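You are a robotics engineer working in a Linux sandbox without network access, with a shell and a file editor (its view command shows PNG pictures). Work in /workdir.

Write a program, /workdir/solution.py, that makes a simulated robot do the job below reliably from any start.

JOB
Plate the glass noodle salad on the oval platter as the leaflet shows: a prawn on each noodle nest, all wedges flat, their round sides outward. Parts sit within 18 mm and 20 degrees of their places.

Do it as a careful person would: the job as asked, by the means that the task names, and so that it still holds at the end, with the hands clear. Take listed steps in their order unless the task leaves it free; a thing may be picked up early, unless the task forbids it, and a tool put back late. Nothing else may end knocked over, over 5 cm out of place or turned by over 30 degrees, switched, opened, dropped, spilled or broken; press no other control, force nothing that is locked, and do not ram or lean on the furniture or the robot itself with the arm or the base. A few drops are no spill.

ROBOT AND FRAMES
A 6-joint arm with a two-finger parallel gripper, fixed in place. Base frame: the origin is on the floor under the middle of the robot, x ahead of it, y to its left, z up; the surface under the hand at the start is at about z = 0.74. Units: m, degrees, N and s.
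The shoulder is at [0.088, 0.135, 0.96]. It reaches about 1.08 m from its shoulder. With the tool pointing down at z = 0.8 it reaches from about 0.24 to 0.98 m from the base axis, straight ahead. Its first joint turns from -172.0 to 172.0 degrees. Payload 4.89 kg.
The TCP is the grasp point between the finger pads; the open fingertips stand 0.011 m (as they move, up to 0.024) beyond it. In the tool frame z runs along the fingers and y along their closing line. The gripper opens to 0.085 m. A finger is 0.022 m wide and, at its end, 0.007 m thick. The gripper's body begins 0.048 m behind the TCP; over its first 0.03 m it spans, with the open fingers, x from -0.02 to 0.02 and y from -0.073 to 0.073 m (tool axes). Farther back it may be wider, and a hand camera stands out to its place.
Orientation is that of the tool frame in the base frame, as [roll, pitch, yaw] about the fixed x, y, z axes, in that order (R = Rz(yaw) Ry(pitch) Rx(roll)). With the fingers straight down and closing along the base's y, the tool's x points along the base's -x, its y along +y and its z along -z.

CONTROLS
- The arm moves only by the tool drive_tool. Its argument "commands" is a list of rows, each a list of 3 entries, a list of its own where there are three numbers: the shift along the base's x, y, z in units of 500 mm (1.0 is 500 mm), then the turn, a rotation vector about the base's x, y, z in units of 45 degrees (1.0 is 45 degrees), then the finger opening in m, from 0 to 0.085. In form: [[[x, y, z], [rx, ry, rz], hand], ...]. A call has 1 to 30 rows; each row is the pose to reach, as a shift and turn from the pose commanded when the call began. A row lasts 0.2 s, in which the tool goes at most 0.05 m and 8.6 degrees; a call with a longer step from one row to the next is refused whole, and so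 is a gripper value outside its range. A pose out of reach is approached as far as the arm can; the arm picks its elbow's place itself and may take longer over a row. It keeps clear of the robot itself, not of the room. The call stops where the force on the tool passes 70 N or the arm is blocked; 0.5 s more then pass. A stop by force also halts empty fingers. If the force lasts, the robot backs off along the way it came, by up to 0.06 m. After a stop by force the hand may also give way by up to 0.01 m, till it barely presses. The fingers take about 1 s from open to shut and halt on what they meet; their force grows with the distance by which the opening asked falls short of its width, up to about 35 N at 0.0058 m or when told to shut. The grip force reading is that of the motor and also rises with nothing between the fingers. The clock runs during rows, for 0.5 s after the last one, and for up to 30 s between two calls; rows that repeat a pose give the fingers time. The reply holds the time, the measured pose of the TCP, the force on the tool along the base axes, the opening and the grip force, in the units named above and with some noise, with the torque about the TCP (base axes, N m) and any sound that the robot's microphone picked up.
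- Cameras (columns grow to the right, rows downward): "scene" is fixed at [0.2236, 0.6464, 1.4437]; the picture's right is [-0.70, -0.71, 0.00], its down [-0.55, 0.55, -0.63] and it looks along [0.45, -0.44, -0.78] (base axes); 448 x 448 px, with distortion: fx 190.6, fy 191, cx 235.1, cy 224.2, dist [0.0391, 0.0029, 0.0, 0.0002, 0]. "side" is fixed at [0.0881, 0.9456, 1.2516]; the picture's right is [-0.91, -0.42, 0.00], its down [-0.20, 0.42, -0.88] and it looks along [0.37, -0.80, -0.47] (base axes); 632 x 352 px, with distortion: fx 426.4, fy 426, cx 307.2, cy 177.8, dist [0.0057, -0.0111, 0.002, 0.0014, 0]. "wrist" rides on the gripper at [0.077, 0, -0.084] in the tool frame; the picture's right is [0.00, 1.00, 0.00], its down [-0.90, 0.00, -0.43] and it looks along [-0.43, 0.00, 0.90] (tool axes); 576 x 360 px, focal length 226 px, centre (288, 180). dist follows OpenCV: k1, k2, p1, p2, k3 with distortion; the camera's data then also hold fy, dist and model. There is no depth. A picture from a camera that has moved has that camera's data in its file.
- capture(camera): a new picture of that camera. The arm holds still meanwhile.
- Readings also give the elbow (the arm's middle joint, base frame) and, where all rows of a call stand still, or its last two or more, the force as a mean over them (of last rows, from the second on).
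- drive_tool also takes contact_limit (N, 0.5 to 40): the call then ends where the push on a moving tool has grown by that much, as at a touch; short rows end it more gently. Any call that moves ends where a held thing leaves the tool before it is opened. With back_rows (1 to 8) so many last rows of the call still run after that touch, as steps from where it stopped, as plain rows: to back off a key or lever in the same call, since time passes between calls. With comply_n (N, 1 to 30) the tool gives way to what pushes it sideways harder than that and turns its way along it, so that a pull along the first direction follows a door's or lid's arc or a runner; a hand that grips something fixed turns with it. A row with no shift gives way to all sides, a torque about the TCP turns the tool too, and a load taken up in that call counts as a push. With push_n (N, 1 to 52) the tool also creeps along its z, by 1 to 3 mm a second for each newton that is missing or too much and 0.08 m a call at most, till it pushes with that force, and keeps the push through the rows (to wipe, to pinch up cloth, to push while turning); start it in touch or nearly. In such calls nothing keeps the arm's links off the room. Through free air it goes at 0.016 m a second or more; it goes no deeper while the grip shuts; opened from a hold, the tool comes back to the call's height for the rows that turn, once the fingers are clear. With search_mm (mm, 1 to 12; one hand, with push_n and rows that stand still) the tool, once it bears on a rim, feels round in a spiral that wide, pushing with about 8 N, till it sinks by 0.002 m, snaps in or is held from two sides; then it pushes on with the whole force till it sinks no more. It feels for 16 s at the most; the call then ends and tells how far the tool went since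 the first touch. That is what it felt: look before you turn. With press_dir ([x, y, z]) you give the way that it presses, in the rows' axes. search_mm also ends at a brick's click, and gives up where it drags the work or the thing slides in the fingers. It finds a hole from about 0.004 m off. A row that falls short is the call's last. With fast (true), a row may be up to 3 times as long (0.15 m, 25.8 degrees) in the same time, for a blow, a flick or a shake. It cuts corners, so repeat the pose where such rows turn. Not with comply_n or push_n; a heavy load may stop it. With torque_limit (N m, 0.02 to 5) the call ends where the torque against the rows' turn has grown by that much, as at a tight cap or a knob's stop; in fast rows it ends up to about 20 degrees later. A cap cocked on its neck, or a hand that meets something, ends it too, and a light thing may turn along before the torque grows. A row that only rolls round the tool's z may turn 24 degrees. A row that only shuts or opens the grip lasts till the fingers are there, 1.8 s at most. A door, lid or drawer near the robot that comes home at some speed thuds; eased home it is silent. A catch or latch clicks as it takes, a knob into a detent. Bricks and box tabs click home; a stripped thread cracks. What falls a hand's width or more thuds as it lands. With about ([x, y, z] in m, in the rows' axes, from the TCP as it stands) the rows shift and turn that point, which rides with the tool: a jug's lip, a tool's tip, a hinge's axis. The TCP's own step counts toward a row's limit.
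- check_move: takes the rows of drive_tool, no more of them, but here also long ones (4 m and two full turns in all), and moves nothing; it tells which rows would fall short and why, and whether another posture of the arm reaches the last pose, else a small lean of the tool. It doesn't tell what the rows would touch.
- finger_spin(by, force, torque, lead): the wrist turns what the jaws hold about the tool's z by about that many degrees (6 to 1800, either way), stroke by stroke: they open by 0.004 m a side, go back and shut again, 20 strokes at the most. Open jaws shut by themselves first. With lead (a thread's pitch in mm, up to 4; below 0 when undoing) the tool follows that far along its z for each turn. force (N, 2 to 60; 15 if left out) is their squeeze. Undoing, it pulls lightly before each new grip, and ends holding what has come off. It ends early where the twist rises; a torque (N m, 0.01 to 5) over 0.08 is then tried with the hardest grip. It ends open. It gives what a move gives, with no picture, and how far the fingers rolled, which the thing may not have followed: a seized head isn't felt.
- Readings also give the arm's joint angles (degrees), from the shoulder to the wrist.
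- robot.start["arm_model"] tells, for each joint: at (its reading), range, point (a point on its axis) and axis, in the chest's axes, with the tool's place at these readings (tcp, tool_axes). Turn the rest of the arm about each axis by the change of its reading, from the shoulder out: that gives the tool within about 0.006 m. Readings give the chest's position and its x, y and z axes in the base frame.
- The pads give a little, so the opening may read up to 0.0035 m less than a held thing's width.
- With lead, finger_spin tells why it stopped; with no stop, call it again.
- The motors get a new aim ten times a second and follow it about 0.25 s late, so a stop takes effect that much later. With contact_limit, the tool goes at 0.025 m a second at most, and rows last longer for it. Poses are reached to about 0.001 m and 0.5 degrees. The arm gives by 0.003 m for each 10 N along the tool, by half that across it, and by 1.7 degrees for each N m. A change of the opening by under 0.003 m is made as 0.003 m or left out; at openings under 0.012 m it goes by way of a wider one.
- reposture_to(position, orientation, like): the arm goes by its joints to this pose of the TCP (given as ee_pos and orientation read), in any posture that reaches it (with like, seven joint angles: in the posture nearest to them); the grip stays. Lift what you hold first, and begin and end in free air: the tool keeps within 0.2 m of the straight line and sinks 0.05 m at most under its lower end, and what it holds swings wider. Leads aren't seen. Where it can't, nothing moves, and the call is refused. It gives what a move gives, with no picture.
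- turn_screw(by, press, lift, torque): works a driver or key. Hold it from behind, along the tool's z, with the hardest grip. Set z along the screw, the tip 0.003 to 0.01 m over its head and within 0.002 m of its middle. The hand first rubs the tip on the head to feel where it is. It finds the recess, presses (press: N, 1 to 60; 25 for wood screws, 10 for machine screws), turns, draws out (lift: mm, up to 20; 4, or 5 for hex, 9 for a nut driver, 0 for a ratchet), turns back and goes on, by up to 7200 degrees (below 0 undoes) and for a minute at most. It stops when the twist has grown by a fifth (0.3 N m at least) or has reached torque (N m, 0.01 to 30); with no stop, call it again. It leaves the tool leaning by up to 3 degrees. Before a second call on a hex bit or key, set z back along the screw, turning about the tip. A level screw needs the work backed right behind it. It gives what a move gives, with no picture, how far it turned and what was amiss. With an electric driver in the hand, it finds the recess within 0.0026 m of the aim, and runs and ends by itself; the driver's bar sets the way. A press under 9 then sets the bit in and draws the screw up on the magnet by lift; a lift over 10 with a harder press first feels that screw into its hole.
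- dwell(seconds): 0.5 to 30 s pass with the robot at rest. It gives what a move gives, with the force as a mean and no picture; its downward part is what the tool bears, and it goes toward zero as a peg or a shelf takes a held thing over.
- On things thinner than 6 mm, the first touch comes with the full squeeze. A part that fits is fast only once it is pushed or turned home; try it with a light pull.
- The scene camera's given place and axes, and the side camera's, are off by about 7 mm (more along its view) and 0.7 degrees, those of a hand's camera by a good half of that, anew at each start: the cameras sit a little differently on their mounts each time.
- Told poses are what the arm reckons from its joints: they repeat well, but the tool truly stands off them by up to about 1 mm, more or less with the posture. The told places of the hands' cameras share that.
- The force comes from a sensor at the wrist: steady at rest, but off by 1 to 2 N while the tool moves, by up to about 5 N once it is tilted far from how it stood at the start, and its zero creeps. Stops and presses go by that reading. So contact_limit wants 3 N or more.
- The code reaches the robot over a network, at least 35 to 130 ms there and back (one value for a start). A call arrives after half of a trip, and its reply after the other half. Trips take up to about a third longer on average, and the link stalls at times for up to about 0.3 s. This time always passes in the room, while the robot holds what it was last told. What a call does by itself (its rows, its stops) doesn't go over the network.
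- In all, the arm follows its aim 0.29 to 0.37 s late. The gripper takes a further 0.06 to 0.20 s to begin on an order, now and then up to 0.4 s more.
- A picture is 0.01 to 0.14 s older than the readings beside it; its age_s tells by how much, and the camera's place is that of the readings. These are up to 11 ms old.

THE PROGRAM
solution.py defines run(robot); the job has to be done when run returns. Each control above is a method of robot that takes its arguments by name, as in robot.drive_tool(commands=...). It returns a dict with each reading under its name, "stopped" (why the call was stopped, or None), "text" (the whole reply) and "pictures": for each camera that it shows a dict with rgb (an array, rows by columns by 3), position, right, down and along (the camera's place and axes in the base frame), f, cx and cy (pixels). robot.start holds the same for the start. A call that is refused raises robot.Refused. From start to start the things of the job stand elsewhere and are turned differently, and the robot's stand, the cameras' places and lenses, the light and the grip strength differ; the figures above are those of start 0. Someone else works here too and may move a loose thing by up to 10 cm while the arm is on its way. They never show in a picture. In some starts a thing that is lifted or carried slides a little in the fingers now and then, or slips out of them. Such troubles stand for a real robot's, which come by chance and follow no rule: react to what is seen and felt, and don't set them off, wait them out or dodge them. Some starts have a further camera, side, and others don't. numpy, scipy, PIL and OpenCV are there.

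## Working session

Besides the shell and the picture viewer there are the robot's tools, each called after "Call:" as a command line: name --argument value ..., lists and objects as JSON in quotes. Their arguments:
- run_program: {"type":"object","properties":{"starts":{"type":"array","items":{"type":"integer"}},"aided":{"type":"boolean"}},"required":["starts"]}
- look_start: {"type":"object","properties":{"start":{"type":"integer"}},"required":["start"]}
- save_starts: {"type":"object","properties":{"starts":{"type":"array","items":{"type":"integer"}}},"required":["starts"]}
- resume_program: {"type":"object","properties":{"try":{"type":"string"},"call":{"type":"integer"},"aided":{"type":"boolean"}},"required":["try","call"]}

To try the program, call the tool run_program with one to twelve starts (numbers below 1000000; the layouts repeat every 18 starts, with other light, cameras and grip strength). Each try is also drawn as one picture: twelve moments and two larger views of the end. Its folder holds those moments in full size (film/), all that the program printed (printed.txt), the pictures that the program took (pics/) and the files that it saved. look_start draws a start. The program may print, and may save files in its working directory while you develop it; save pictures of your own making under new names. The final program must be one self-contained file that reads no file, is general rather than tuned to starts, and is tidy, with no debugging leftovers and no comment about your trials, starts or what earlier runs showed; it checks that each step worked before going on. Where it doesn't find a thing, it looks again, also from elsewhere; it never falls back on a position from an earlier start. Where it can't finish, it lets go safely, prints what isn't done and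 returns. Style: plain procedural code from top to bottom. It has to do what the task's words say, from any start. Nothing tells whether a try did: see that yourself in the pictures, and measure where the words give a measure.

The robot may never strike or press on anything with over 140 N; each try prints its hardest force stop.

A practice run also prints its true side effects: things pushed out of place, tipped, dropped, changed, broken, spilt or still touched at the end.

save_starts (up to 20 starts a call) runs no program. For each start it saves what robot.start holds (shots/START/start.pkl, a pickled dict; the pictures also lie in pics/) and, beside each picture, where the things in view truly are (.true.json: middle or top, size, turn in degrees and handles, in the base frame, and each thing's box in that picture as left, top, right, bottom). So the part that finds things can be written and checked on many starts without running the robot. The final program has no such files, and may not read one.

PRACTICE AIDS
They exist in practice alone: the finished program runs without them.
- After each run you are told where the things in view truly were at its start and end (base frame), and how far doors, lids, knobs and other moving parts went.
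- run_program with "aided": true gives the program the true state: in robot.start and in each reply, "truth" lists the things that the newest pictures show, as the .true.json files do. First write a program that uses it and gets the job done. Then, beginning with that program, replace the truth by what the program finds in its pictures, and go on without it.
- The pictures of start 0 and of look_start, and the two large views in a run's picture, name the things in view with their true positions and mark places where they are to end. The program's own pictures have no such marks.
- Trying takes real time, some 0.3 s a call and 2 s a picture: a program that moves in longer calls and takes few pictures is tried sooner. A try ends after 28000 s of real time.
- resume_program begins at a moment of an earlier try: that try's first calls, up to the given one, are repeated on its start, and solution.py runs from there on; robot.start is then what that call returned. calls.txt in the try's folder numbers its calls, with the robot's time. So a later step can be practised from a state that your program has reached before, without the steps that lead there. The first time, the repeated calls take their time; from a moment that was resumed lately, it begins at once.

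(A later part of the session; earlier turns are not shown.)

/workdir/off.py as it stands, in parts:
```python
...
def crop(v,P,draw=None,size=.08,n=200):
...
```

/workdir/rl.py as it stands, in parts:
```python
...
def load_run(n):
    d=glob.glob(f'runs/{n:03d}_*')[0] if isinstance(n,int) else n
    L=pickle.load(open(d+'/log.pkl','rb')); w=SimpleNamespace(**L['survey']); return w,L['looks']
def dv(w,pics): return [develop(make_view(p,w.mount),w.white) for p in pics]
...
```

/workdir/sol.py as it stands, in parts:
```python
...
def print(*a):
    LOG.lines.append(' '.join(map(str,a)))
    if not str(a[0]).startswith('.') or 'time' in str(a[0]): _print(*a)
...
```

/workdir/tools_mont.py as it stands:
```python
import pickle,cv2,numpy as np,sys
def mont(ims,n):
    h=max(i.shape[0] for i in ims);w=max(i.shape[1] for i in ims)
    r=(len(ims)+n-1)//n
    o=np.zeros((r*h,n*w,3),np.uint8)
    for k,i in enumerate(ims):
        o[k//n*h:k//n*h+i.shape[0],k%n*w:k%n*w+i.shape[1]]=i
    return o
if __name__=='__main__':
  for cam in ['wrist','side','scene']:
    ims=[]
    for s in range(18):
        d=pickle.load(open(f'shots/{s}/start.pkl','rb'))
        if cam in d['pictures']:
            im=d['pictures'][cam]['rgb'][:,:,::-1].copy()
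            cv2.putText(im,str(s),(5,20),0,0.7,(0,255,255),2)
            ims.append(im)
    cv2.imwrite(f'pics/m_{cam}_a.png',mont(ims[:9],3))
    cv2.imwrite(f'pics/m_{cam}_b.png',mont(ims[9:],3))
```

View /workdir/runs/020_start142/film.png

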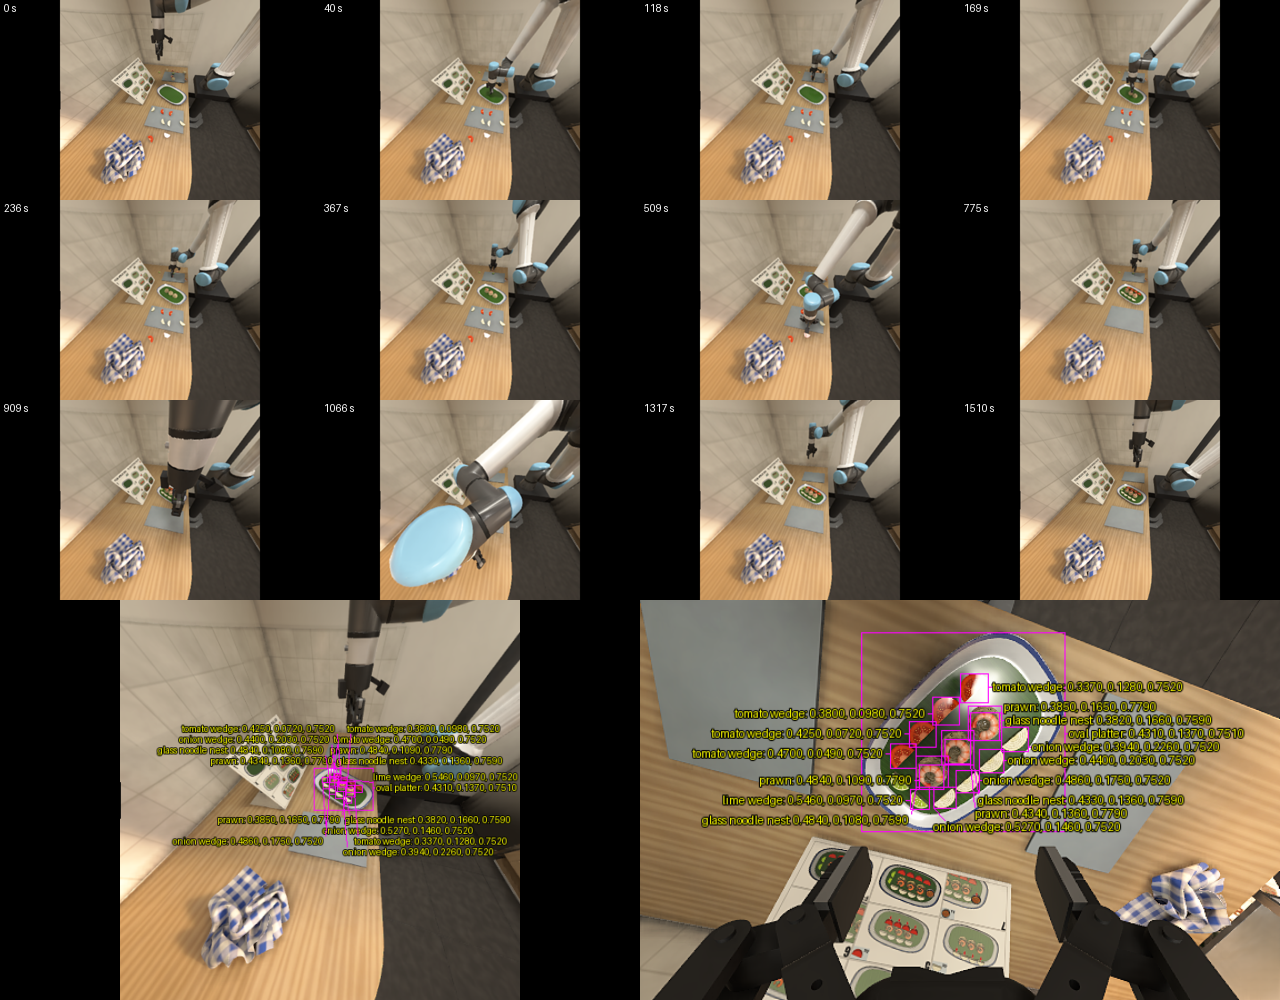

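```bash
cd /workdir && cat tr.sh; grep -n "" runs/020_start142/trace.txt | awk '/bowl., -0.115/{f=1} f' | cut -c1-260 | head -60; grep -n "bowl" runs/020_start142/trace.txt | head -5 | cut -c1-700
```

```text
#!/bin/sh
# tr.sh dir 'from-pattern' n width : compact trace
grep -v -E "^. (platter|end)" runs/$1/trace.txt | awk '/^. grip/{g=g" "$3":"$5; next} {if(g!=""){print ". grip"g; g=""} print}' | sed -n "/$2/,\$p" | head -$3 | sed 's/stopped in row [0-9]*: the force on the tool changed[^[]*/TOUCH /; s/ cost / c/; s/ snug False//' | cut -c1-${4:-170}
198:. step ('bowl', -0.115, 0.0, 0) 1 857.8
199:. look34 bowl[276, -139, 760] y-0 t24 s1.14
200:. plan bowl cost 4.3 width 0.0498 entry 0.0628 snug False lean 29 rel [0.0022, -0.0083, 0.0187] goal [0.3331, 0.1954, 0.7581] 
201:. down None [-0.5138, 0.193, -0.0237] [-1.8, -1.0, 0.1]
202:. grip 0.0468 0.0498 [16.2]
203:. held bowl None f15.8 []
204:. short None [0.279, -0.1059, 0.8425] [-1.9, -1.4, -0.8] 0.0498 16.4 882.1 [0.0583, 0.2939, -0.0063] [-81.5, -22.5, 0.0, 153.5, 108.6, 73.9, -16.0] []
205:. short None [0.279, -0.106, 0.8424] [-1.7, -1.3, -0.8] 0.0498 15.9 883.1 [0.0583, 0.294, -0.0062] [-81.5, -22.5, 0.0, 153.5, 108.6, 73.9, -16.0] []
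206:. short None [0.279, -0.106, 0.8424] [-1.8, -1.2, -0.9] 0.0498 15.4 884.1 [0.0583, 0.294, -0.0062] [-81.5, -22.5, 0.0, 153.5, 108.6, 74.0, -16.0] []
207:. short None [0.2788, -0.105, 0.8388] [-1.5, -1.1, -0.5] 0.0498 15.5 885.2 [0.0002, -0.001, -0.0588] [-81.5, -22.0, 0.0, 153.9, 109.5, 74.0, -16.0] []
208:. short None [0.2789, -0.1051, 0.8389] [-1.5, -1.3, -0.6] 0.0498 15.7 886.2 [0.0001, -0.0009, -0.0589] [-81.5, -22.0, 0.0, 153.9, 109.5, 74.0, -16.0] []
209:. short None [0.2788, -0.1051, 0.8389] [-1.5, -1.0, -0.6] 0.0498 15.9 887.1 [0.0002, -0.0009, -0.0589] [-81.5, -22.0, 0.0, 153.9, 109.5, 74.0, -16.0] []
210:. placed [-0.2, 0.9, 58.908] None [-1.5, -1.0, -0.6] 15.9
211:. short None [0.2789, -0.1051, 0.8389] [-1.4, -1.2, 0.0] 0.0524 0.0 889.7 [-0.0084, -0.0027, 0.0234] [-81.5, -22.0, 0.0, 153.9, 109.5, 73.9, -16.0] []
212:. short None [0.2788, -0.1051, 0.8389] [-1.6, -1.0, 0.0] 0.0524 0.1 890.6 [-0.0083, -0.0027, 0.0234] [-81.5, -22.0, 0.0, 153.9, 109.5, 74.0, -16.0] []
213:The bowl did not get to its place.
214:. look35 
215:. look36 
216:. step ('bowl', -0.115, 0.0, 0) 2 898.5
217:Looking for another bowl.
218:. look37 prawn[386, 164, 779] y-26 t0 s1.43 | tomato[338, 128, 752] y149 t0 s1.74 | onion[395, 225, 752] y-31 t0 s1.73
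219:. stock nest[383, 165, 759] y0 t0 s1.56 | nest[433, 135, 759] y0 t0 s1.64 | nest[484, 107, 759] y0 t0 s1.57 | prawn[485, 108, 779] y50 t0 s1.77 | prawn[435, 136, 779] y8 t0 s1.56 | onion[441, 202, 752] y-31 t0 s1.72 | onion[487, 175, 752] y-31 t0 s1.81 | p
220:. look38 tomato[338, 128, 752] y149 t0 s1.68 | prawn[385, 164, 779] y-22 t0 s1.51 | tomato[381, 98, 752] y150 t0 s1.67 | onion[395, 225, 752] y-30 t0 s1.84 | prawn[435, 136, 779] y8 t0 s1.28
221:. look39 onion[395, 225, 752] y-31 t0 s1.52 | prawn[386, 164, 779] y-28 t0 s1.62 | prawn[388, 158, 753] y25 t0 s0.75 | onion[441, 202, 752] y-30 t0 s1.57 | tomato[338, 128, 752] y149 t0 s1.55 | prawn[435, 136, 779] y11 t0 s1.47
222:. look40 tomato[381, 97, 752] y150 t0 s1.65 | tomato[426, 72, 752] y150 t0 s1.58 | prawn[435, 136, 779] y12 t0 s1.60 | lime[368, 81, 755] y148 t90 s0.73 | prawn[386, 164, 779] y-30 t0 s1.58 | prawn[486, 108, 779] y49 t0 s1.43 | prawn[341, 128, 753] y166 t0
223:. look41 onion[441, 202, 752] y-31 t0 s1.66 | onion[487, 175, 752] y-31 t0 s1.69 | prawn[435, 136, 779] y8 t0 s1.56 | prawn[386, 164, 779] y-30 t0 s1.65 | prawn[385, 164, 753] y22 t0 s0.79 | prawn[485, 108, 779] y47 t0 s1.66 | onion[395, 225, 752] y-31 t0 
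224:. look42 lime[523, 56, 752] y-121 t0 s1.58 | tomato[471, 49, 752] y150 t0 s1.66 | prawn[486, 108, 779] y51 t0 s1.46 | lime[434, 44, 749] y-31 t90 s0.74 | lime[547, 96, 752] y-120 t0 s1.67 | onion[528, 145, 752] y-30 t0 s1.87
225:. look43 lime[547, 96, 752] y-121 t0 s1.53 | onion[528, 146, 752] y-31 t0 s1.54 | prawn[486, 108, 779] y48 t0 s1.77 | lime[523, 57, 752] y-121 t0 s1.62 | onion[487, 175, 752] y-31 t0 s1.87 | tomato[470, 49, 752] y149 t0 s1.73
226:. look44 
227:. look45 
228:. look46 tomato[381, 97, 752] y150 t0 s1.63 | tomato[338, 128, 752] y149 t0 s1.64 | tomato[426, 71, 752] y150 t0 s1.45
229:. look47 onion[395, 226, 752] y-31 t0 s1.74 | prawn[386, 164, 779] y-27 t0 s1.33 | tomato[338, 128, 752] y150 t0 s1.68 | onion[441, 203, 752] y-31 t0 s1.71 | prawn[435, 136, 779] y9 t0 s1.56
230:. look48 
231:. look49 
232:. look50 
233:. look51 
234:. look52 tomato[471, 48, 752] y149 t0 s1.62 | tomato[427, 71, 752] y150 t0 s1.60 | lime[523, 56, 752] y-122 t0 s1.49 | prawn[486, 108, 779] y53 t0 s1.53 | prawn[385, 97, 779] y-19 t0 s0.83 | tomato[381, 97, 752] y150 t0 s1.77 | prawn[435, 136, 779] y15 t0 
235:. look53 lime[425, 224, 752] y31 t0 s0.81 | onion[441, 202, 752] y-31 t0 s1.73 | onion[395, 225, 752] y-30 t0 s1.72 | onion[487, 175, 752] y-31 t0 s1.72 | prawn[386, 164, 779] y-31 t0 s1.76 | prawn[435, 136, 779] y9 t0 s1.61 | prawn[383, 161, 753] y33 t0 s
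236:. look54 
237:. look55 
238:. look56 
239:. look57 
240:. look58 lime[523, 56, 752] y-121 t0 s1.59 | lime[547, 96, 752] y-120 t0 s1.74 | onion[528, 145, 752] y-30 t0 s1.80
241:. look59 onion[528, 146, 752] y-31 t0 s1.81 | lime[547, 97, 752] y-120 t0 s1.66
242:. look60 
243:. look61 
244:. look62 
245:. look63 
246:. look64 onion[702, -66, 746] y130 t0 s0.72
247:. look65 
248:. look66 
249:. look67 
250:. look68 
251:. look69 
252:. look70 
253:. look71 
254:. look72 
255:. step ('bowl', -0.115, 0.0, 0) 9 1179.8
256:Looking for another bowl.
257:. look73 prawn[385, 164, 779] y-28 t0 s1.44 | tomato[337, 128, 752] y147 t0 s1.71 | onion[395, 225, 752] y-31 t0 s1.90 | lime[355, 102, 752] y93 t0 s0.90
4:. stock nest[441, -130, 763] y0 t0 s1.95 | onion[563, 375, 756] y78 t0 s1.68 | onion[403, 469, 756] y-90 t0 s1.66 | lime[455, -269, 756] y24 t0 s1.65 | onion[454, 467, 756] y-59 t0 s1.58 | tomato[403, 380, 756] y-106 t0 s1.56 | prawn[462, -195, 757] y179 t0 s1.55 | tomato[479, 380, 756] y-73 t0 s1.49 | onion[300, 452, 756] y-30 t0 s1.47 | tomato[404, 556, 746] y-8 t0 s1.40 | nest[293, -331, 753] y0 t0 s1.38 | lime[672, -282, 746] y168 t0 s1.37 | bowl[277, -139, 761] y-0 t25 s1.24 | nest[567, -361, 753] y0 t0 s1.23 | tomato[511, 592, 746] y145 t0 s1.17 | prawn[477, -377, 747] y124 t0 s1.14 | prawn[397, -336, 753] y104 t17 s1.07
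198:. step ('bowl', -0.115, 0.0, 0) 1 857.8
199:. look34 bowl[276, -139, 760] y-0 t24 s1.14
200:. plan bowl cost 4.3 width 0.0498 entry 0.0628 snug False lean 29 rel [0.0022, -0.0083, 0.0187] goal [0.3331, 0.1954, 0.7581] 
203:. held bowl None f15.8 []
```

```bash
cd /workdir && ./tr.sh 020_start137 "step ('lime', 0.118, -0.022" 75 230; grep -n "stock" runs/020_start137/trace.txt | head -1 | cut -c1-900
```

```text
. step ('lime', 0.118, -0.022, -90) 1 764.6
. look30 lime[860, 452, 746] y-23 t0 s1.84
. plan lime c3.1 width 0.0190 entry 0.0320 lean 12 rel [-0.0045, -0.0, 0.0216] goal [0.4791, 0.4338, 0.7526] 
. down None [-0.2812, 0.0308, -0.063] [0.1, 0.7, -0.2]
. grip 0.0186:[0.8]
. held lime None f1.0 []
. held lime None f1.3 []
. placed [0.5989, 0.1256, 0.6] None [-0.4, 1.1, 0.9] 1.1
. look31 lime[481, 434, 752] y-133 t0 s1.75 | lime[510, 464, 752] y-132 t0 s1.65 | tomato[427, 437, 752] y136 t0 s1.45 | prawn[451, 490, 779] y45 t0 s1.63
. step ('bowl', -0.115, 0.0, 0) 1 800.6
. look32 
The bowl is not where it seemed to be.
. look33 bowl[415, 331, 752] y0 t0 s1.66 | nest[524, 361, 770] y1 t17 s0.77 | tomato[427, 438, 752] y136 t0 s1.10 | lime[479, 433, 752] y-133 t0 s1.24 | nest[563, 399, 753] y0 t0 s1.02
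. step ('bowl', -0.115, 0.0, 0) 2 808.5
. look34 bowl[415, 332, 752] y0 t0 s1.92
. plan bowl c1.3 width 0.0498 entry 0.0628 lean 0 rel [-0.0, -0.0, 0.016] goal [0.3246, 0.6095, 0.7581] 
. down None [0.1271, 0.556, -0.5996] [-0.5, 0.7, 0.9]
. grip 0.0468:[20.5]
. held bowl None f20.6 []
. short stopped in row 18: the held thing left the tool; the commanded pose is now the measured one [0.3385, 0.568, 0.8325] [-0.1, 0.5, 0.4] 0.0472 0.1 833.0 [-0.0139, 0.0415, 0.0005] [51.6, 30.8, 0.0, 98.9, 129.4, 90.0, 43.8] []
. held bowl 0.32 f0.1 []
. placed [-0.1, 0.1, 0.1105] None [-0.7, 0.8, 0.5] 0.1
The bowl did not get to its place.
. look35 nest[365, 570, 759] y0 t0 s1.89 | lime[290, 555, 752] y67 t0 s1.04 | tomato[314, 543, 752] y136 t0 s0.85 | onion[390, 625, 752] y-42 t0 s1.22 | bowl[326, 516, 758] y0 t0 s1.35
. look36 tomato[357, 497, 752] y-140 t0 s0.86 | bowl[328, 521, 758] y0 t0 s0.98 | nest[369, 569, 759] y0 t0 s1.97 | prawn[409, 530, 779] y3 t0 s1.53 | tomato[388, 468, 752] y137 t0 s1.43
. look37 tomato[426, 437, 752] y138 t0 s1.44 | tomato[387, 468, 752] y137 t0 s1.55 | tomato[344, 497, 752] y145 t0 s1.00
. look38 
. step ('bowl', -0.115, 0.0, 0) 3 862.6
Looking for another bowl.
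. look39 nest[367, 571, 759] y0 t0 s2.11 | onion[391, 626, 752] y-42 t0 s1.54
. stock nest[369, 571, 759] y0 t0 s1.74 | nest[452, 490, 759] y0 t0 s1.66 | nest[409, 530, 759] y0 t0 s1.49 | prawn[451, 490, 779] y34 t0 s1.57 | prawn[368, 570, 779] y-43 t0 s1.68 | onion[390, 625, 752] y-43 t0 s1.44 | onion[431,
. look40 tomato[301, 549, 766] y34 t41 s1.17 | bowl[328, 521, 758] y0 t0 s1.15 | nest[369, 569, 759] y0 t0 s1.99 | prawn[409, 530, 779] y2 t0 s1.54
. look41 bowl[326, 525, 758] y0 t0 s0.76 | tomato[344, 497, 752] y143 t0 s1.08 | nest[369, 570, 759] y0 t0 s1.86 | tomato[387, 468, 752] y137 t0 s1.63 | prawn[410, 530, 779] y4 t0 s1.61
The bowl is not where it seemed to be.
. look42 bowl[324, 522, 758] y0 t0 s1.14 | tomato[344, 497, 752] y145 t0 s0.85 | onion[359, 468, 752] y-43 t0 s0.72 | nest[367, 569, 759] y0 t0 s1.75 | prawn[389, 471, 779] y-28 t0 s0.84 | tomato[388, 468, 752] y137 t0 s1.66 | pra
. step ('bowl', -0.115, 0.0, 0) 4 944.0
. look43 bowl[326, 525, 758] y0 t0 s0.77 | tomato[344, 497, 752] y144 t0 s1.10 | nest[368, 571, 759] y0 t0 s1.88 | tomato[387, 468, 752] y137 t0 s1.71
. plan bowl c5.2 width 0.0498 entry 0.0628 snug True lean 12 rel [0.0009, -0.0035, 0.0223] goal [0.3246, 0.6095, 0.7581] 
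. down None [0.6139, 0.3776, -1.2278] [-0.8, 1.2, -0.5]
. grip 0.0468:[16.6]
. held bowl None f16.5 []
. held bowl None f16.7 []
. placed [0.0802, -0.7091, 0.2] None [-0.5, 1.1, -0.4] 16.3
. look44 bowl[325, 609, 758] y0 t0 s1.86 | nest[367, 570, 759] y0 t0 s2.21 | tomato[314, 543, 752] y136 t0 s1.82 | onion[391, 626, 752] y-42 t0 s1.58
. look45 prawn[451, 490, 779] y38 t0 s1.75 | prawn[409, 530, 779] y-3 t0 s1.77 | onion[504, 518, 752] y-44 t0 s1.53 | tomato[427, 436, 752] y138 t0 s1.78 | lime[509, 464, 752] y-134 t0 s1.69 | lime[481, 434, 752] y-133 t0 s1.64 | 
. look46 prawn[410, 530, 779] y-1 t0 s1.69 | nest[367, 570, 759] y0 t0 s1.99 | prawn[451, 490, 779] y35 t0 s1.64 | onion[430, 592, 752] y-43 t0 s1.29 | tomato[388, 468, 752] y137 t0 s1.61 | onion[472, 557, 752] y-43 t0 s1.63 | tom
. look47 nest[368, 571, 759] y0 t0 s1.64 | prawn[373, 584, 783] y-178 t62 s0.78 | prawn[321, 544, 779] y-41 t0 s0.86 | bowl[325, 609, 758] y0 t0 s1.91 | tomato[315, 543, 752] y137 t0 s1.68 | prawn[409, 530, 779] y-5 t0 s1.71 | oni
. look48 onion[472, 557, 752] y-44 t0 s1.63 | onion[504, 518, 752] y-44 t0 s1.55 | onion[431, 593, 752] y-43 t0 s1.70 | prawn[410, 530, 779] y-3 t0 s1.72 | prawn[408, 533, 753] y8 t0 s0.78 | prawn[451, 490, 779] y36 t0 s1.79 | pra
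. look49 tomato[315, 543, 752] y137 t0 s1.54 | tomato[343, 498, 752] y142 t0 s1.54 | nest[369, 571, 759] y0 t0 s1.93
. look50 tomato[388, 468, 752] y137 t0 s1.67 | prawn[353, 498, 779] y-40 t0 s0.76 | tomato[343, 498, 752] y142 t0 s1.82 | tomato[427, 437, 752] y136 t0 s1.71 | prawn[451, 490, 779] y39 t0 s1.65
. look51 tomato[427, 437, 752] y137 t0 s1.69 | prawn[397, 468, 779] y4 t0 s0.84 | tomato[387, 468, 752] y137 t0 s1.84 | lime[480, 434, 752] y-133 t0 s1.73 | prawn[451, 490, 779] y35 t0 s1.60
. look52 lime[510, 464, 752] y-132 t0 s1.73 | lime[481, 434, 752] y-132 t0 s1.84 | onion[504, 518, 752] y-44 t0 s1.61 | prawn[451, 490, 779] y37 t0 s1.67
. look53 bowl[325, 609, 758] y0 t0 s1.95 | nest[367, 570, 759] y0 t0 s1.95 | tomato[315, 542, 752] y139 t0 s1.64 | lime[289, 551, 752] y97 t0 s0.88 | onion[391, 626, 752] y-42 t0 s1.64
. step ('prawn', -0.058, 0.0, 0) 2 1041.8
Looking for another prawn.
. look54 nest[367, 570, 759] y0 t0 s1.81 | prawn[384, 599, 761] y159 t61 s1.19 | prawn[407, 531, 753] y-4 t0 s0.85 | bowl[325, 609, 758] y0 t0 s1.80 | prawn[409, 530, 779] y-3 t0 s1.76 | tomato[314, 543, 752] y136 t0 s1.64 | onion
. look55 onion[391, 625, 752] y-42 t0 s1.36 | nest[367, 569, 759] y0 t0 s1.69 | onion[430, 592, 752] y-43 t0 s1.57 | bowl[325, 609, 758] y0 t0 s1.75 | prawn[409, 530, 779] y-3 t0 s1.66 | prawn[419, 530, 753] y59 t0 s0.89
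The prawn is not where it seemed to be.
. look56 onion[391, 626, 752] y-42 t0 s1.50 | nest[367, 569, 759] y0 t0 s2.14 | onion[430, 592, 752] y-43 t0 s1.58 | bowl[325, 609, 758] y0 t0 s1.54 | prawn[410, 530, 779] y-1 t0 s1.63 | prawn[415, 531, 753] y-0 t0 s0.87 | onion[4
. look57 
. look58 tomato[344, 497, 752] y142 t0 s1.47 | tomato[315, 543, 752] y137 t0 s1.74 | tomato[387, 468, 752] y137 t0 s1.45 | prawn[410, 530, 779] y-1 t0 s1.64 | nest[370, 570, 759] y0 t0 s1.42
. look59 onion[391, 625, 752] y-43 t0 s1.53 | nest[367, 571, 759] y0 t0 s2.02 | lime[414, 625, 752] y-71 t0 s0.71 | onion[430, 592, 752] y-43 t0 s1.48 | bowl[325, 609, 758] y0 t0 s1.83 | prawn[408, 530, 779] y32 t0 s1.25 | prawn[4
. look60 prawn[318, 544, 767] y98 t59 s0.79 | tomato[315, 543, 752] y136 t0 s1.57 | nest[369, 569, 759] y0 t0 s1.84 | tomato[343, 498, 752] y142 t0 s1.56 | bowl[325, 609, 758] y0 t0 s1.92 | prawn[409, 530, 779] y-3 t0 s1.60
. step ('prawn', -0.058, 0.0, 0) 3 1118.3
Looking for another prawn.
. look61 nest[367, 570, 759] y0 t0 s1.81 | prawn[405, 528, 753] y7 t0 s0.87 | prawn[409, 530, 779] y-32 t0 s1.23 | bowl[325, 609, 758] y0 t0 s1.74 | tomato[314, 543, 752] y136 t0 s1.65 | onion[391, 625, 752] y-42 t0 s1.55 | onion[
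. stock nest[452, 490, 759] y0 t0 s1.66 | nest[409, 530, 759] y0 t0 s1.49 | lime[481, 434, 752] y-133 t0 s1.64 | prawn[410, 530, 779] y-1 t0 s1.69 | tomato[315, 543, 752] y137 t0 s1.54 | tomato[427, 437, 752] y137 t0 s1.69 | prawn
. look62 tomato[315, 543, 752] y136 t0 s1.56 | bowl[326, 609, 758] y0 t0 s1.90 | nest[369, 569, 759] y0 t0 s1.96 | tomato[344, 498, 752] y142 t0 s1.55 | prawn[410, 530, 779] y-5 t0 s1.47
. look63 onion[391, 626, 752] y-42 t0 s1.53 | bowl[325, 609, 758] y0 t0 s1.89 | nest[368, 569, 759] y0 t0 s2.03 | onion[431, 592, 752] y-43 t0 s1.57 | lime[327, 559, 755] y137 t90 s0.84 | tomato[315, 543, 752] y137 t0 s1.69 | praw
. look64 tomato[387, 469, 752] y137 t0 s1.58 | tomato[343, 498, 752] y141 t0 s1.49 | lime[359, 469, 753] y86 t1 s0.97 | prawn[409, 530, 779] y2 t0 s1.67 | nest[367, 571, 759] y0 t0 s1.83 | prawn[451, 491, 779] y34 t0 s1.77 | tomat
. look65 onion[431, 592, 752] y-43 t0 s1.61 | onion[471, 557, 752] y-44 t0 s1.55 | prawn[412, 532, 753] y13 t0 s0.86 | prawn[409, 530, 779] y-1 t0 s1.71 | prawn[385, 599, 766] y156 t64 s1.15 | nest[368, 568, 759] y0 t0 s1.89 | pra
. look66 lime[481, 434, 752] y-133 t0 s1.55 | tomato[427, 437, 752] y136 t0 s1.26 | prawn[451, 491, 779] y39 t0 s1.67 | lime[509, 464, 752] y-133 t0 s1.19 | prawn[450, 503, 753] y37 t0 s0.80 | tomato[388, 468, 752] y136 t0 s1.67 |
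. look67 lime[509, 464, 752] y-133 t0 s1.57 | onion[504, 518, 752] y-44 t0 s1.70 | prawn[451, 491, 779] y40 t0 s1.64 | prawn[451, 496, 753] y54 t0 s0.84 | lime[481, 434, 752] y-131 t0 s1.71 | onion[472, 557, 752] y-44 t0 s1.54
. look68 
. look69 
4:. stock nest[585, 308, 763] y0 t0 s1.98 | nest[697, 394, 763] y0 t0 s1.80 | lime[624, 206, 756] y129 t0 s1.68 | onion[184, 776, 756] y-62 t0 s1.66 | bowl[407, 262, 752] y0 t0 s1.65 | tomato[193, 658, 756] y-61 t0 s1.61 | prawn[633, 264, 757] y-43 t0 s1.57 | tomato[247, 712, 756] y-28 t0 s1.56 | onion[58, 699, 756] y-93 t0 s1.54 | onion[130, 722, 756] y-45 t0 s1.53 | onion[411, 927, 746] y21 t0 s1.53 | lime[860, 452, 746] y-23 t0 s1.43 | tomato[490, 690, 746] y-51 t0 s1.40 | prawn[679, 179, 756] y61 t0 s1.38 | prawn[776, 213, 746] y-75 t0 s1.36 | nest[507, 149, 753] y0 t0 s1.26 | tomato[107, 886, 746] y165 t0 s1.23
```

View /workdir/runs/020_start137/film.png

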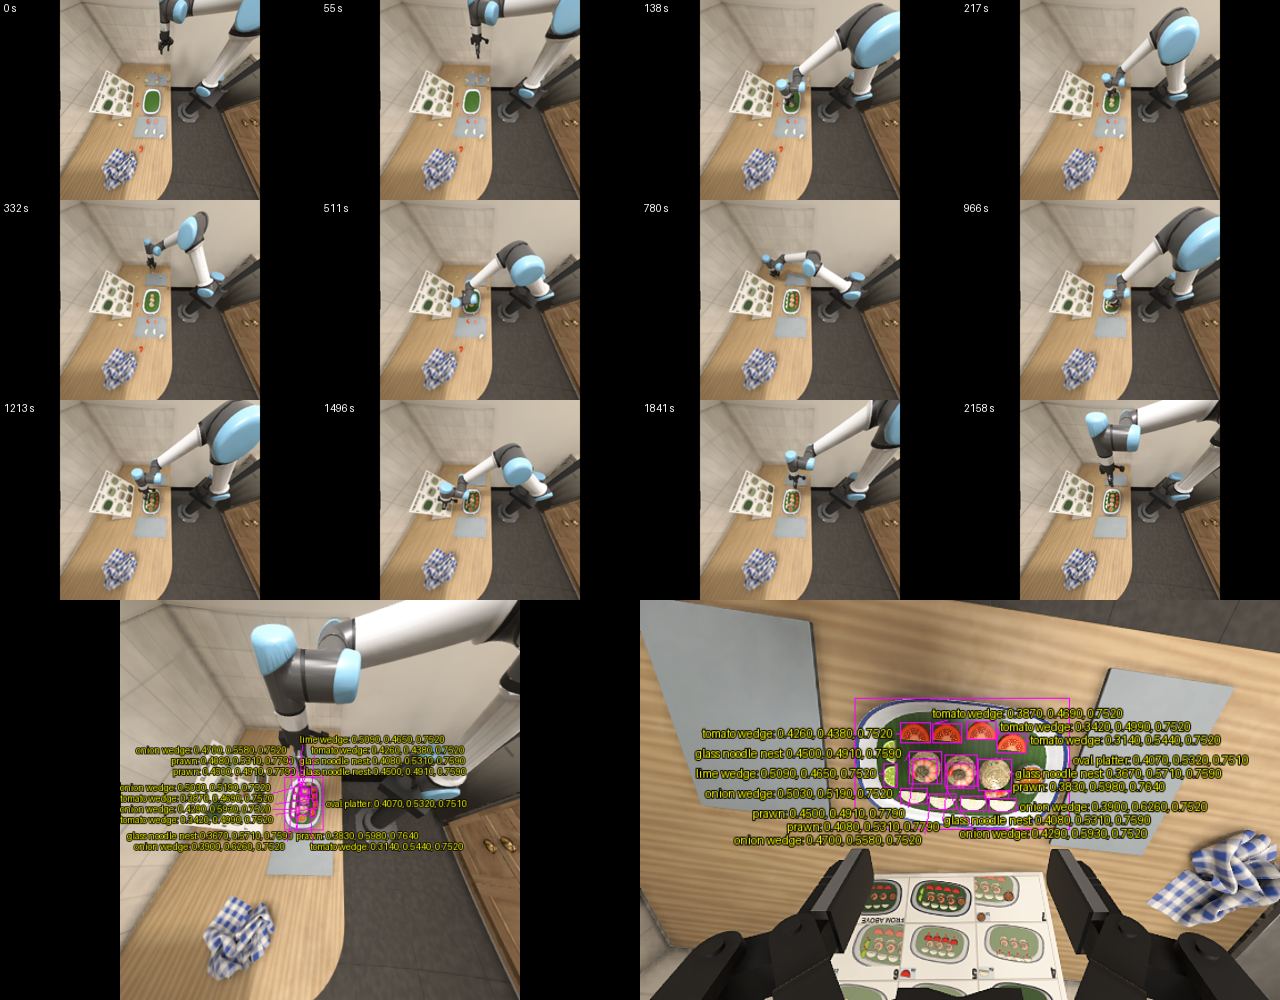

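```bash
cd /workdir && ./tr.sh 020_start137 "step ('prawn', -0.058, 0.0, 0) 3" 400 400 | python3 -c "
import sys,re
for l in sys.stdin:
    l=l.rstrip()
    if l.startswith('. look'):
        ps=[p for p in re.split(r' \| ',l.split(' ',2)[2] if l.count(' ')>1 else '') if re.match(r'prawn\[3[789]\d, (59|60|58)\d',p)]
        if ps: print(l.split()[1],ps)
    elif not l.startswith('. stock'): print(l[:200])
"
```

```text
. step ('prawn', -0.058, 0.0, 0) 3 1118.3
Looking for another prawn.
look65 ['prawn[385, 599, 766] y156 t64 s1.15']
The prawn is not where it seemed to be.
. step ('prawn', -0.058, 0.0, 0) 4 1384.2
The prawn is not where it seemed to be.
. step ('prawn', -0.058, 0.0, 0) 5 1396.9
. plan prawn c16.4 width 0.0407 entry 0.0537 lean 44 rel [0.0004, 0.0169, 0.0189] goal [0.1509, 0.6271, 0.7702] STAGE
. down None [0.0374, 0.1511, -0.2281] [0.0, 0.6, -1.4]
. grip 0.0407:[0.0] 0.0403:[0.1] 0.0399:[0.0] 0.0395:[0.1] 0.0391:[0.1] 0.0387:[0.1] 0.0383:[0.1] 0.0379:[0.2] 0.0375:[0.0] 0.0371:[0.0] 0.0367:[0.0] 0.0363:[0.1] 0.0359:[0.0] 0.0355:[0.0] 0.0351:[0.1
The prawn did not come up.
. step ('prawn', -0.058, 0.0, 0) 6 1497.6
. plan prawn c19.4 width 0.0407 entry 0.0537 lean 44 rel [0.0004, 0.0169, 0.0189] goal [0.1509, 0.6271, 0.7702] STAGE
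. down None [0.1374, -0.3489, 0.0719] [-0.9, 0.1, -1.4]
. grip 0.0407:[0.1] 0.0403:[0.0] 0.0399:[0.1] 0.0395:[0.1] 0.0391:[0.0] 0.0387:[0.0] 0.0383:[0.0] 0.0379:[0.1] 0.0375:[0.0] 0.0371:[0.0] 0.0367:[0.0] 0.0363:[0.1] 0.0359:[0.1] 0.0355:[0.0] 0.0351:[0.1
The prawn did not come up.
. step ('prawn', -0.058, 0.0, 0) 7 1595.4
. no plan
. drag [0.4936, 0.7515, 0.8049] [-0.0435, -0.0116, 0.0]
. press 7.6965 -0.4
. press 6.6965 -0.4
. press 6.6965 -0.3
. press 5.5965 -0.1
. press 5.5965 -0.2
. press 4.5965 -0.4
. press 4.5965 0.0
. press 3.5965 -0.3
. press 3.5965 -0.1
. press 2.4965 -0.6
. press 2.5965 -0.5
. press 1.2965 -0.8
. press 1.3965 -0.7
. press 0.3965 -0.4
. press 0.4965 -0.9
. press -0.5035 -1.0
. press -0.4035 -0.7
. press -1.7035 -0.7
. press -1.6035 -0.7
. press -2.4035 -0.6
. press -2.3035 -0.7
. press -3.4035 -0.9
. press -3.4035 -0.6
. press -4.5035 -0.3
. press -4.5035 -0.8
. press -5.5035 -0.6
. step ('prawn', -0.058, 0.0, 0) 8 1708.1
Looking for another prawn.
. plan prawn c11.8 width 0.0377 entry 0.0507 lean 30 rel [-0.001, 0.008, 0.0274] goal [0.1509, 0.6271, 0.7706] STAGE
. down None [0.3744, -0.3074, 0.2776] [-0.9, -0.4, -1.3]
. grip 0.0377:[0.1] 0.0373:[0.1] 0.0369:[0.0] 0.0365:[0.1] 0.0361:[0.1] 0.0357:[0.1] 0.0353:[0.0] 0.0349:[0.1] 0.0345:[0.1] 0.0341:[0.0] 0.0337:[0.1] 0.0333:[0.0] 0.0329:[0.1] 0.0325:[0.1] 0.0321:[0.0
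The prawn did not come up.
. step ('prawn', -0.058, 0.0, 0) 9 2050.1
. no plan
. drag none
. step ('prawn', -0.058, 0.0, 0) 10 2055.0
. no plan
. drag none
. step ('prawn', -0.058, 0.0, 0) 11 2072.0
. no plan
. drag none
. step ('prawn', -0.058, 0.0, 0) 12 2089.0
. no plan
. drag none
. time 2157.9 real 2152
Not done: the prawn at x = -0.058 m, y = 0.0 m on the platter.
```

```bash
cd /workdir && cat rl.py off.py; cat t23.py; sed -n 1,12p runs/020_start142/calls.txt; grep -n "88[0-9]\.\|87[0-9]\.\|86[0-9]\." runs/020_start142/calls.txt | cut -c1-150 | head -40
```

```text
from off import *
import glob
def load_run(n):
    d=glob.glob(f'runs/{n:03d}_*')[0] if isinstance(n,int) else n
    L=pickle.load(open(d+'/log.pkl','rb')); w=SimpleNamespace(**L['survey']); return w,L['looks']
def dv(w,pics): return [develop(make_view(p,w.mount),w.white) for p in pics]
def refind(w,look,radius=.072):
    point,pics,T,w.platter=look; V=dv(w,pics); steps=np.arange(-radius-.03,radius+.03,.002)
    return V,find_parts(w,V,point,radius)
import pickle,numpy as np,cv2,time,sys
import sol
from sol import *
from builtins import print
from tools_mont import mont
CAL=pickle.load(open('data/cal.pkl','rb'))
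def kind_of(t): return ([k for k in SIZE if k in t['name']]+['other'])[0]
def load(s):
    D=pickle.load(open(f'data/d{s}.pkl','rb')); T=D['truth']; c=CAL[s]
    plat=make_pose([c[0],c[1],.746],turn(UP,np.degrees(c[2])))
    V=[make_view(r['pictures']['wrist'],c[3:9]) for r in D['survey']]
    px=project(V[1],posed(plat,oval(1.09)+[0,0,.005])); w=sample(V[1].picture['rgb'],px)
    white=np.median(log_colour(w[(w.min(1)>60)&(px[:,1]<200)]),0)
    for v in V: develop(v,white)
    C=[(t,[develop(make_view(r['pictures']['wrist'],c[3:9]),white) for r in ps]) for t,ps in D['close']]
    return D,plat,V,C,white
def crop(v,P,draw=None,size=.08,n=200):
    uv=project(v,P); d=(P-v.at)@v.axes[2]; w=size*226/d; k=n/w
    M=np.array([[k,0,n/2-k*uv[0]],[0,k,n/2-k*uv[1]]])
    im=cv2.warpAffine(v.picture['rgb'],M,(n,n),flags=cv2.INTER_CUBIC)[...,::-1].copy()
    if draw is not None:
        px,nn=outline_in(v,draw[0],draw[1].p[None],draw[1].R[None])
        for q,m in zip(px[0],nn[0]):
            if np.abs(m).sum()>0: cv2.circle(im,tuple(np.round(M@np.r_[q,1]).astype(int)),1,(255,255,0),-1)
    return im
def seen(v,P):
    return sample(v.free,project(v,P+ring(.022,0,8))).min()>.5 and (P-v.at)@v.axes[2]>.05
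# crops of looks: python t23.py dir i,j,k [size]
from rl import *
w,L=load_run('runs/'+sys.argv[1]); ims=[]; size=float(sys.argv[3]) if len(sys.argv)>3 else .1
for i in map(int,sys.argv[2].split(',')):
    V,F=refind(w,L[i]); P=L[i][0]; f=min(F,key=lambda f:apart(f.p,P)) if F else None
    for v in V:
        im=crop(v,P,f and (outline_of(f.kind,f.R),f),size,220); cv2.putText(im,f'{i} '+(f'{f.kind} t{tilt_of(f.R):.0f} s{f.sure:.2f}' if f else ''),(3,14),0,.45,(255,255,255)); ims.append(im)
cv2.imwrite('pics/a.png',mont(ims,6))
1 2.7 s drive_tool
2 4.2 s drive_tool
3 4.4 s capture
4 5.7 s drive_tool
5 5.8 s capture
6 8.9 s drive_tool
7 9.1 s capture
8 11.6 s drive_tool
9 11.8 s capture
10 13.6 s drive_tool
11 13.7 s capture
12 17.0 s drive_tool
522:522 861.8 s drive_tool
523:523 862.0 s capture
524:524 863.2 s drive_tool
525:525 863.3 s capture
526:526 866.1 s drive_tool
527:527 868.0 s drive_tool
528:528 871.4 s drive_tool
529:529 874.1 s drive_tool
530:530 876.3 s drive_tool
531:531 877.5 s dwell
532:532 878.6 s dwell
533:533 880.6 s drive_tool
534:534 882.1 s drive_tool
535:535 883.1 s drive_tool
536:536 884.1 s drive_tool
537:537 885.2 s drive_tool
538:538 886.2 s drive_tool
539:539 887.1 s drive_tool
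540:540 888.7 s drive_tool
541:541 889.7 s drive_tool
```

```bash
cd /workdir && export OMP_NUM_THREADS=1 OPENBLAS_NUM_THREADS=1; grep -n "prawn\[4[89][0-9], 7[45]" runs/020_start137/trace.txt | cut -c1-200 | head -8; grep -c "" runs/020_start137/trace.txt; grep -l "left the tool" runs/0*/trace.txt | tr '\n' ' '; cat > t46.py <<'EOF'
# crops of looks at a given point: python t46.py dir i,j,k x,y,z [size]
from rl import *
w,L=load_run('runs/'+sys.argv[1]); ims=[]; size=float(sys.argv[4]) if len(sys.argv)>4 else .1
P=np.array(eval(sys.argv[3]))/1000
for i in map(int,sys.argv[2].split(',')):
    for v in dv(w,L[i][1]):
        im=crop(v,P,None,size,200); cv2.putText(im,f'{i}',(3,14),0,.45,(255,255,255)); ims.append(im)
cv2.imwrite('pics/a.png',mont(ims,6))
EOF
python3 t46.py 020_start137 35,39,47,54,55,56,59,61,65 383,598,764
```

```text
275:. look85 prawn[497, 753, 756] y-51 t62 s0.93
279:. look87 prawn[497, 753, 757] y-36 t62 s0.90
281:. look88 prawn[496, 754, 762] y-34 t81 s1.31
283:. look89 prawn[497, 754, 756] y-35 t63 s0.94
302:. look90 prawn[496, 753, 756] y-36 t63 s0.97
304:. look91 prawn[496, 752, 758] y-47 t60 s0.93
323:. look92 prawn[496, 753, 757] y-37 t63 s0.95
325:. look93 prawn[496, 752, 758] y-47 t60 s0.97
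447
runs/009_start0/trace.txt runs/009_start6/trace.txt runs/011_start18/trace.txt runs/017_start3/trace.txt runs/017_start5/trace.txt runs/019_start111/trace.txt runs/020_start137/trace.txt 
```

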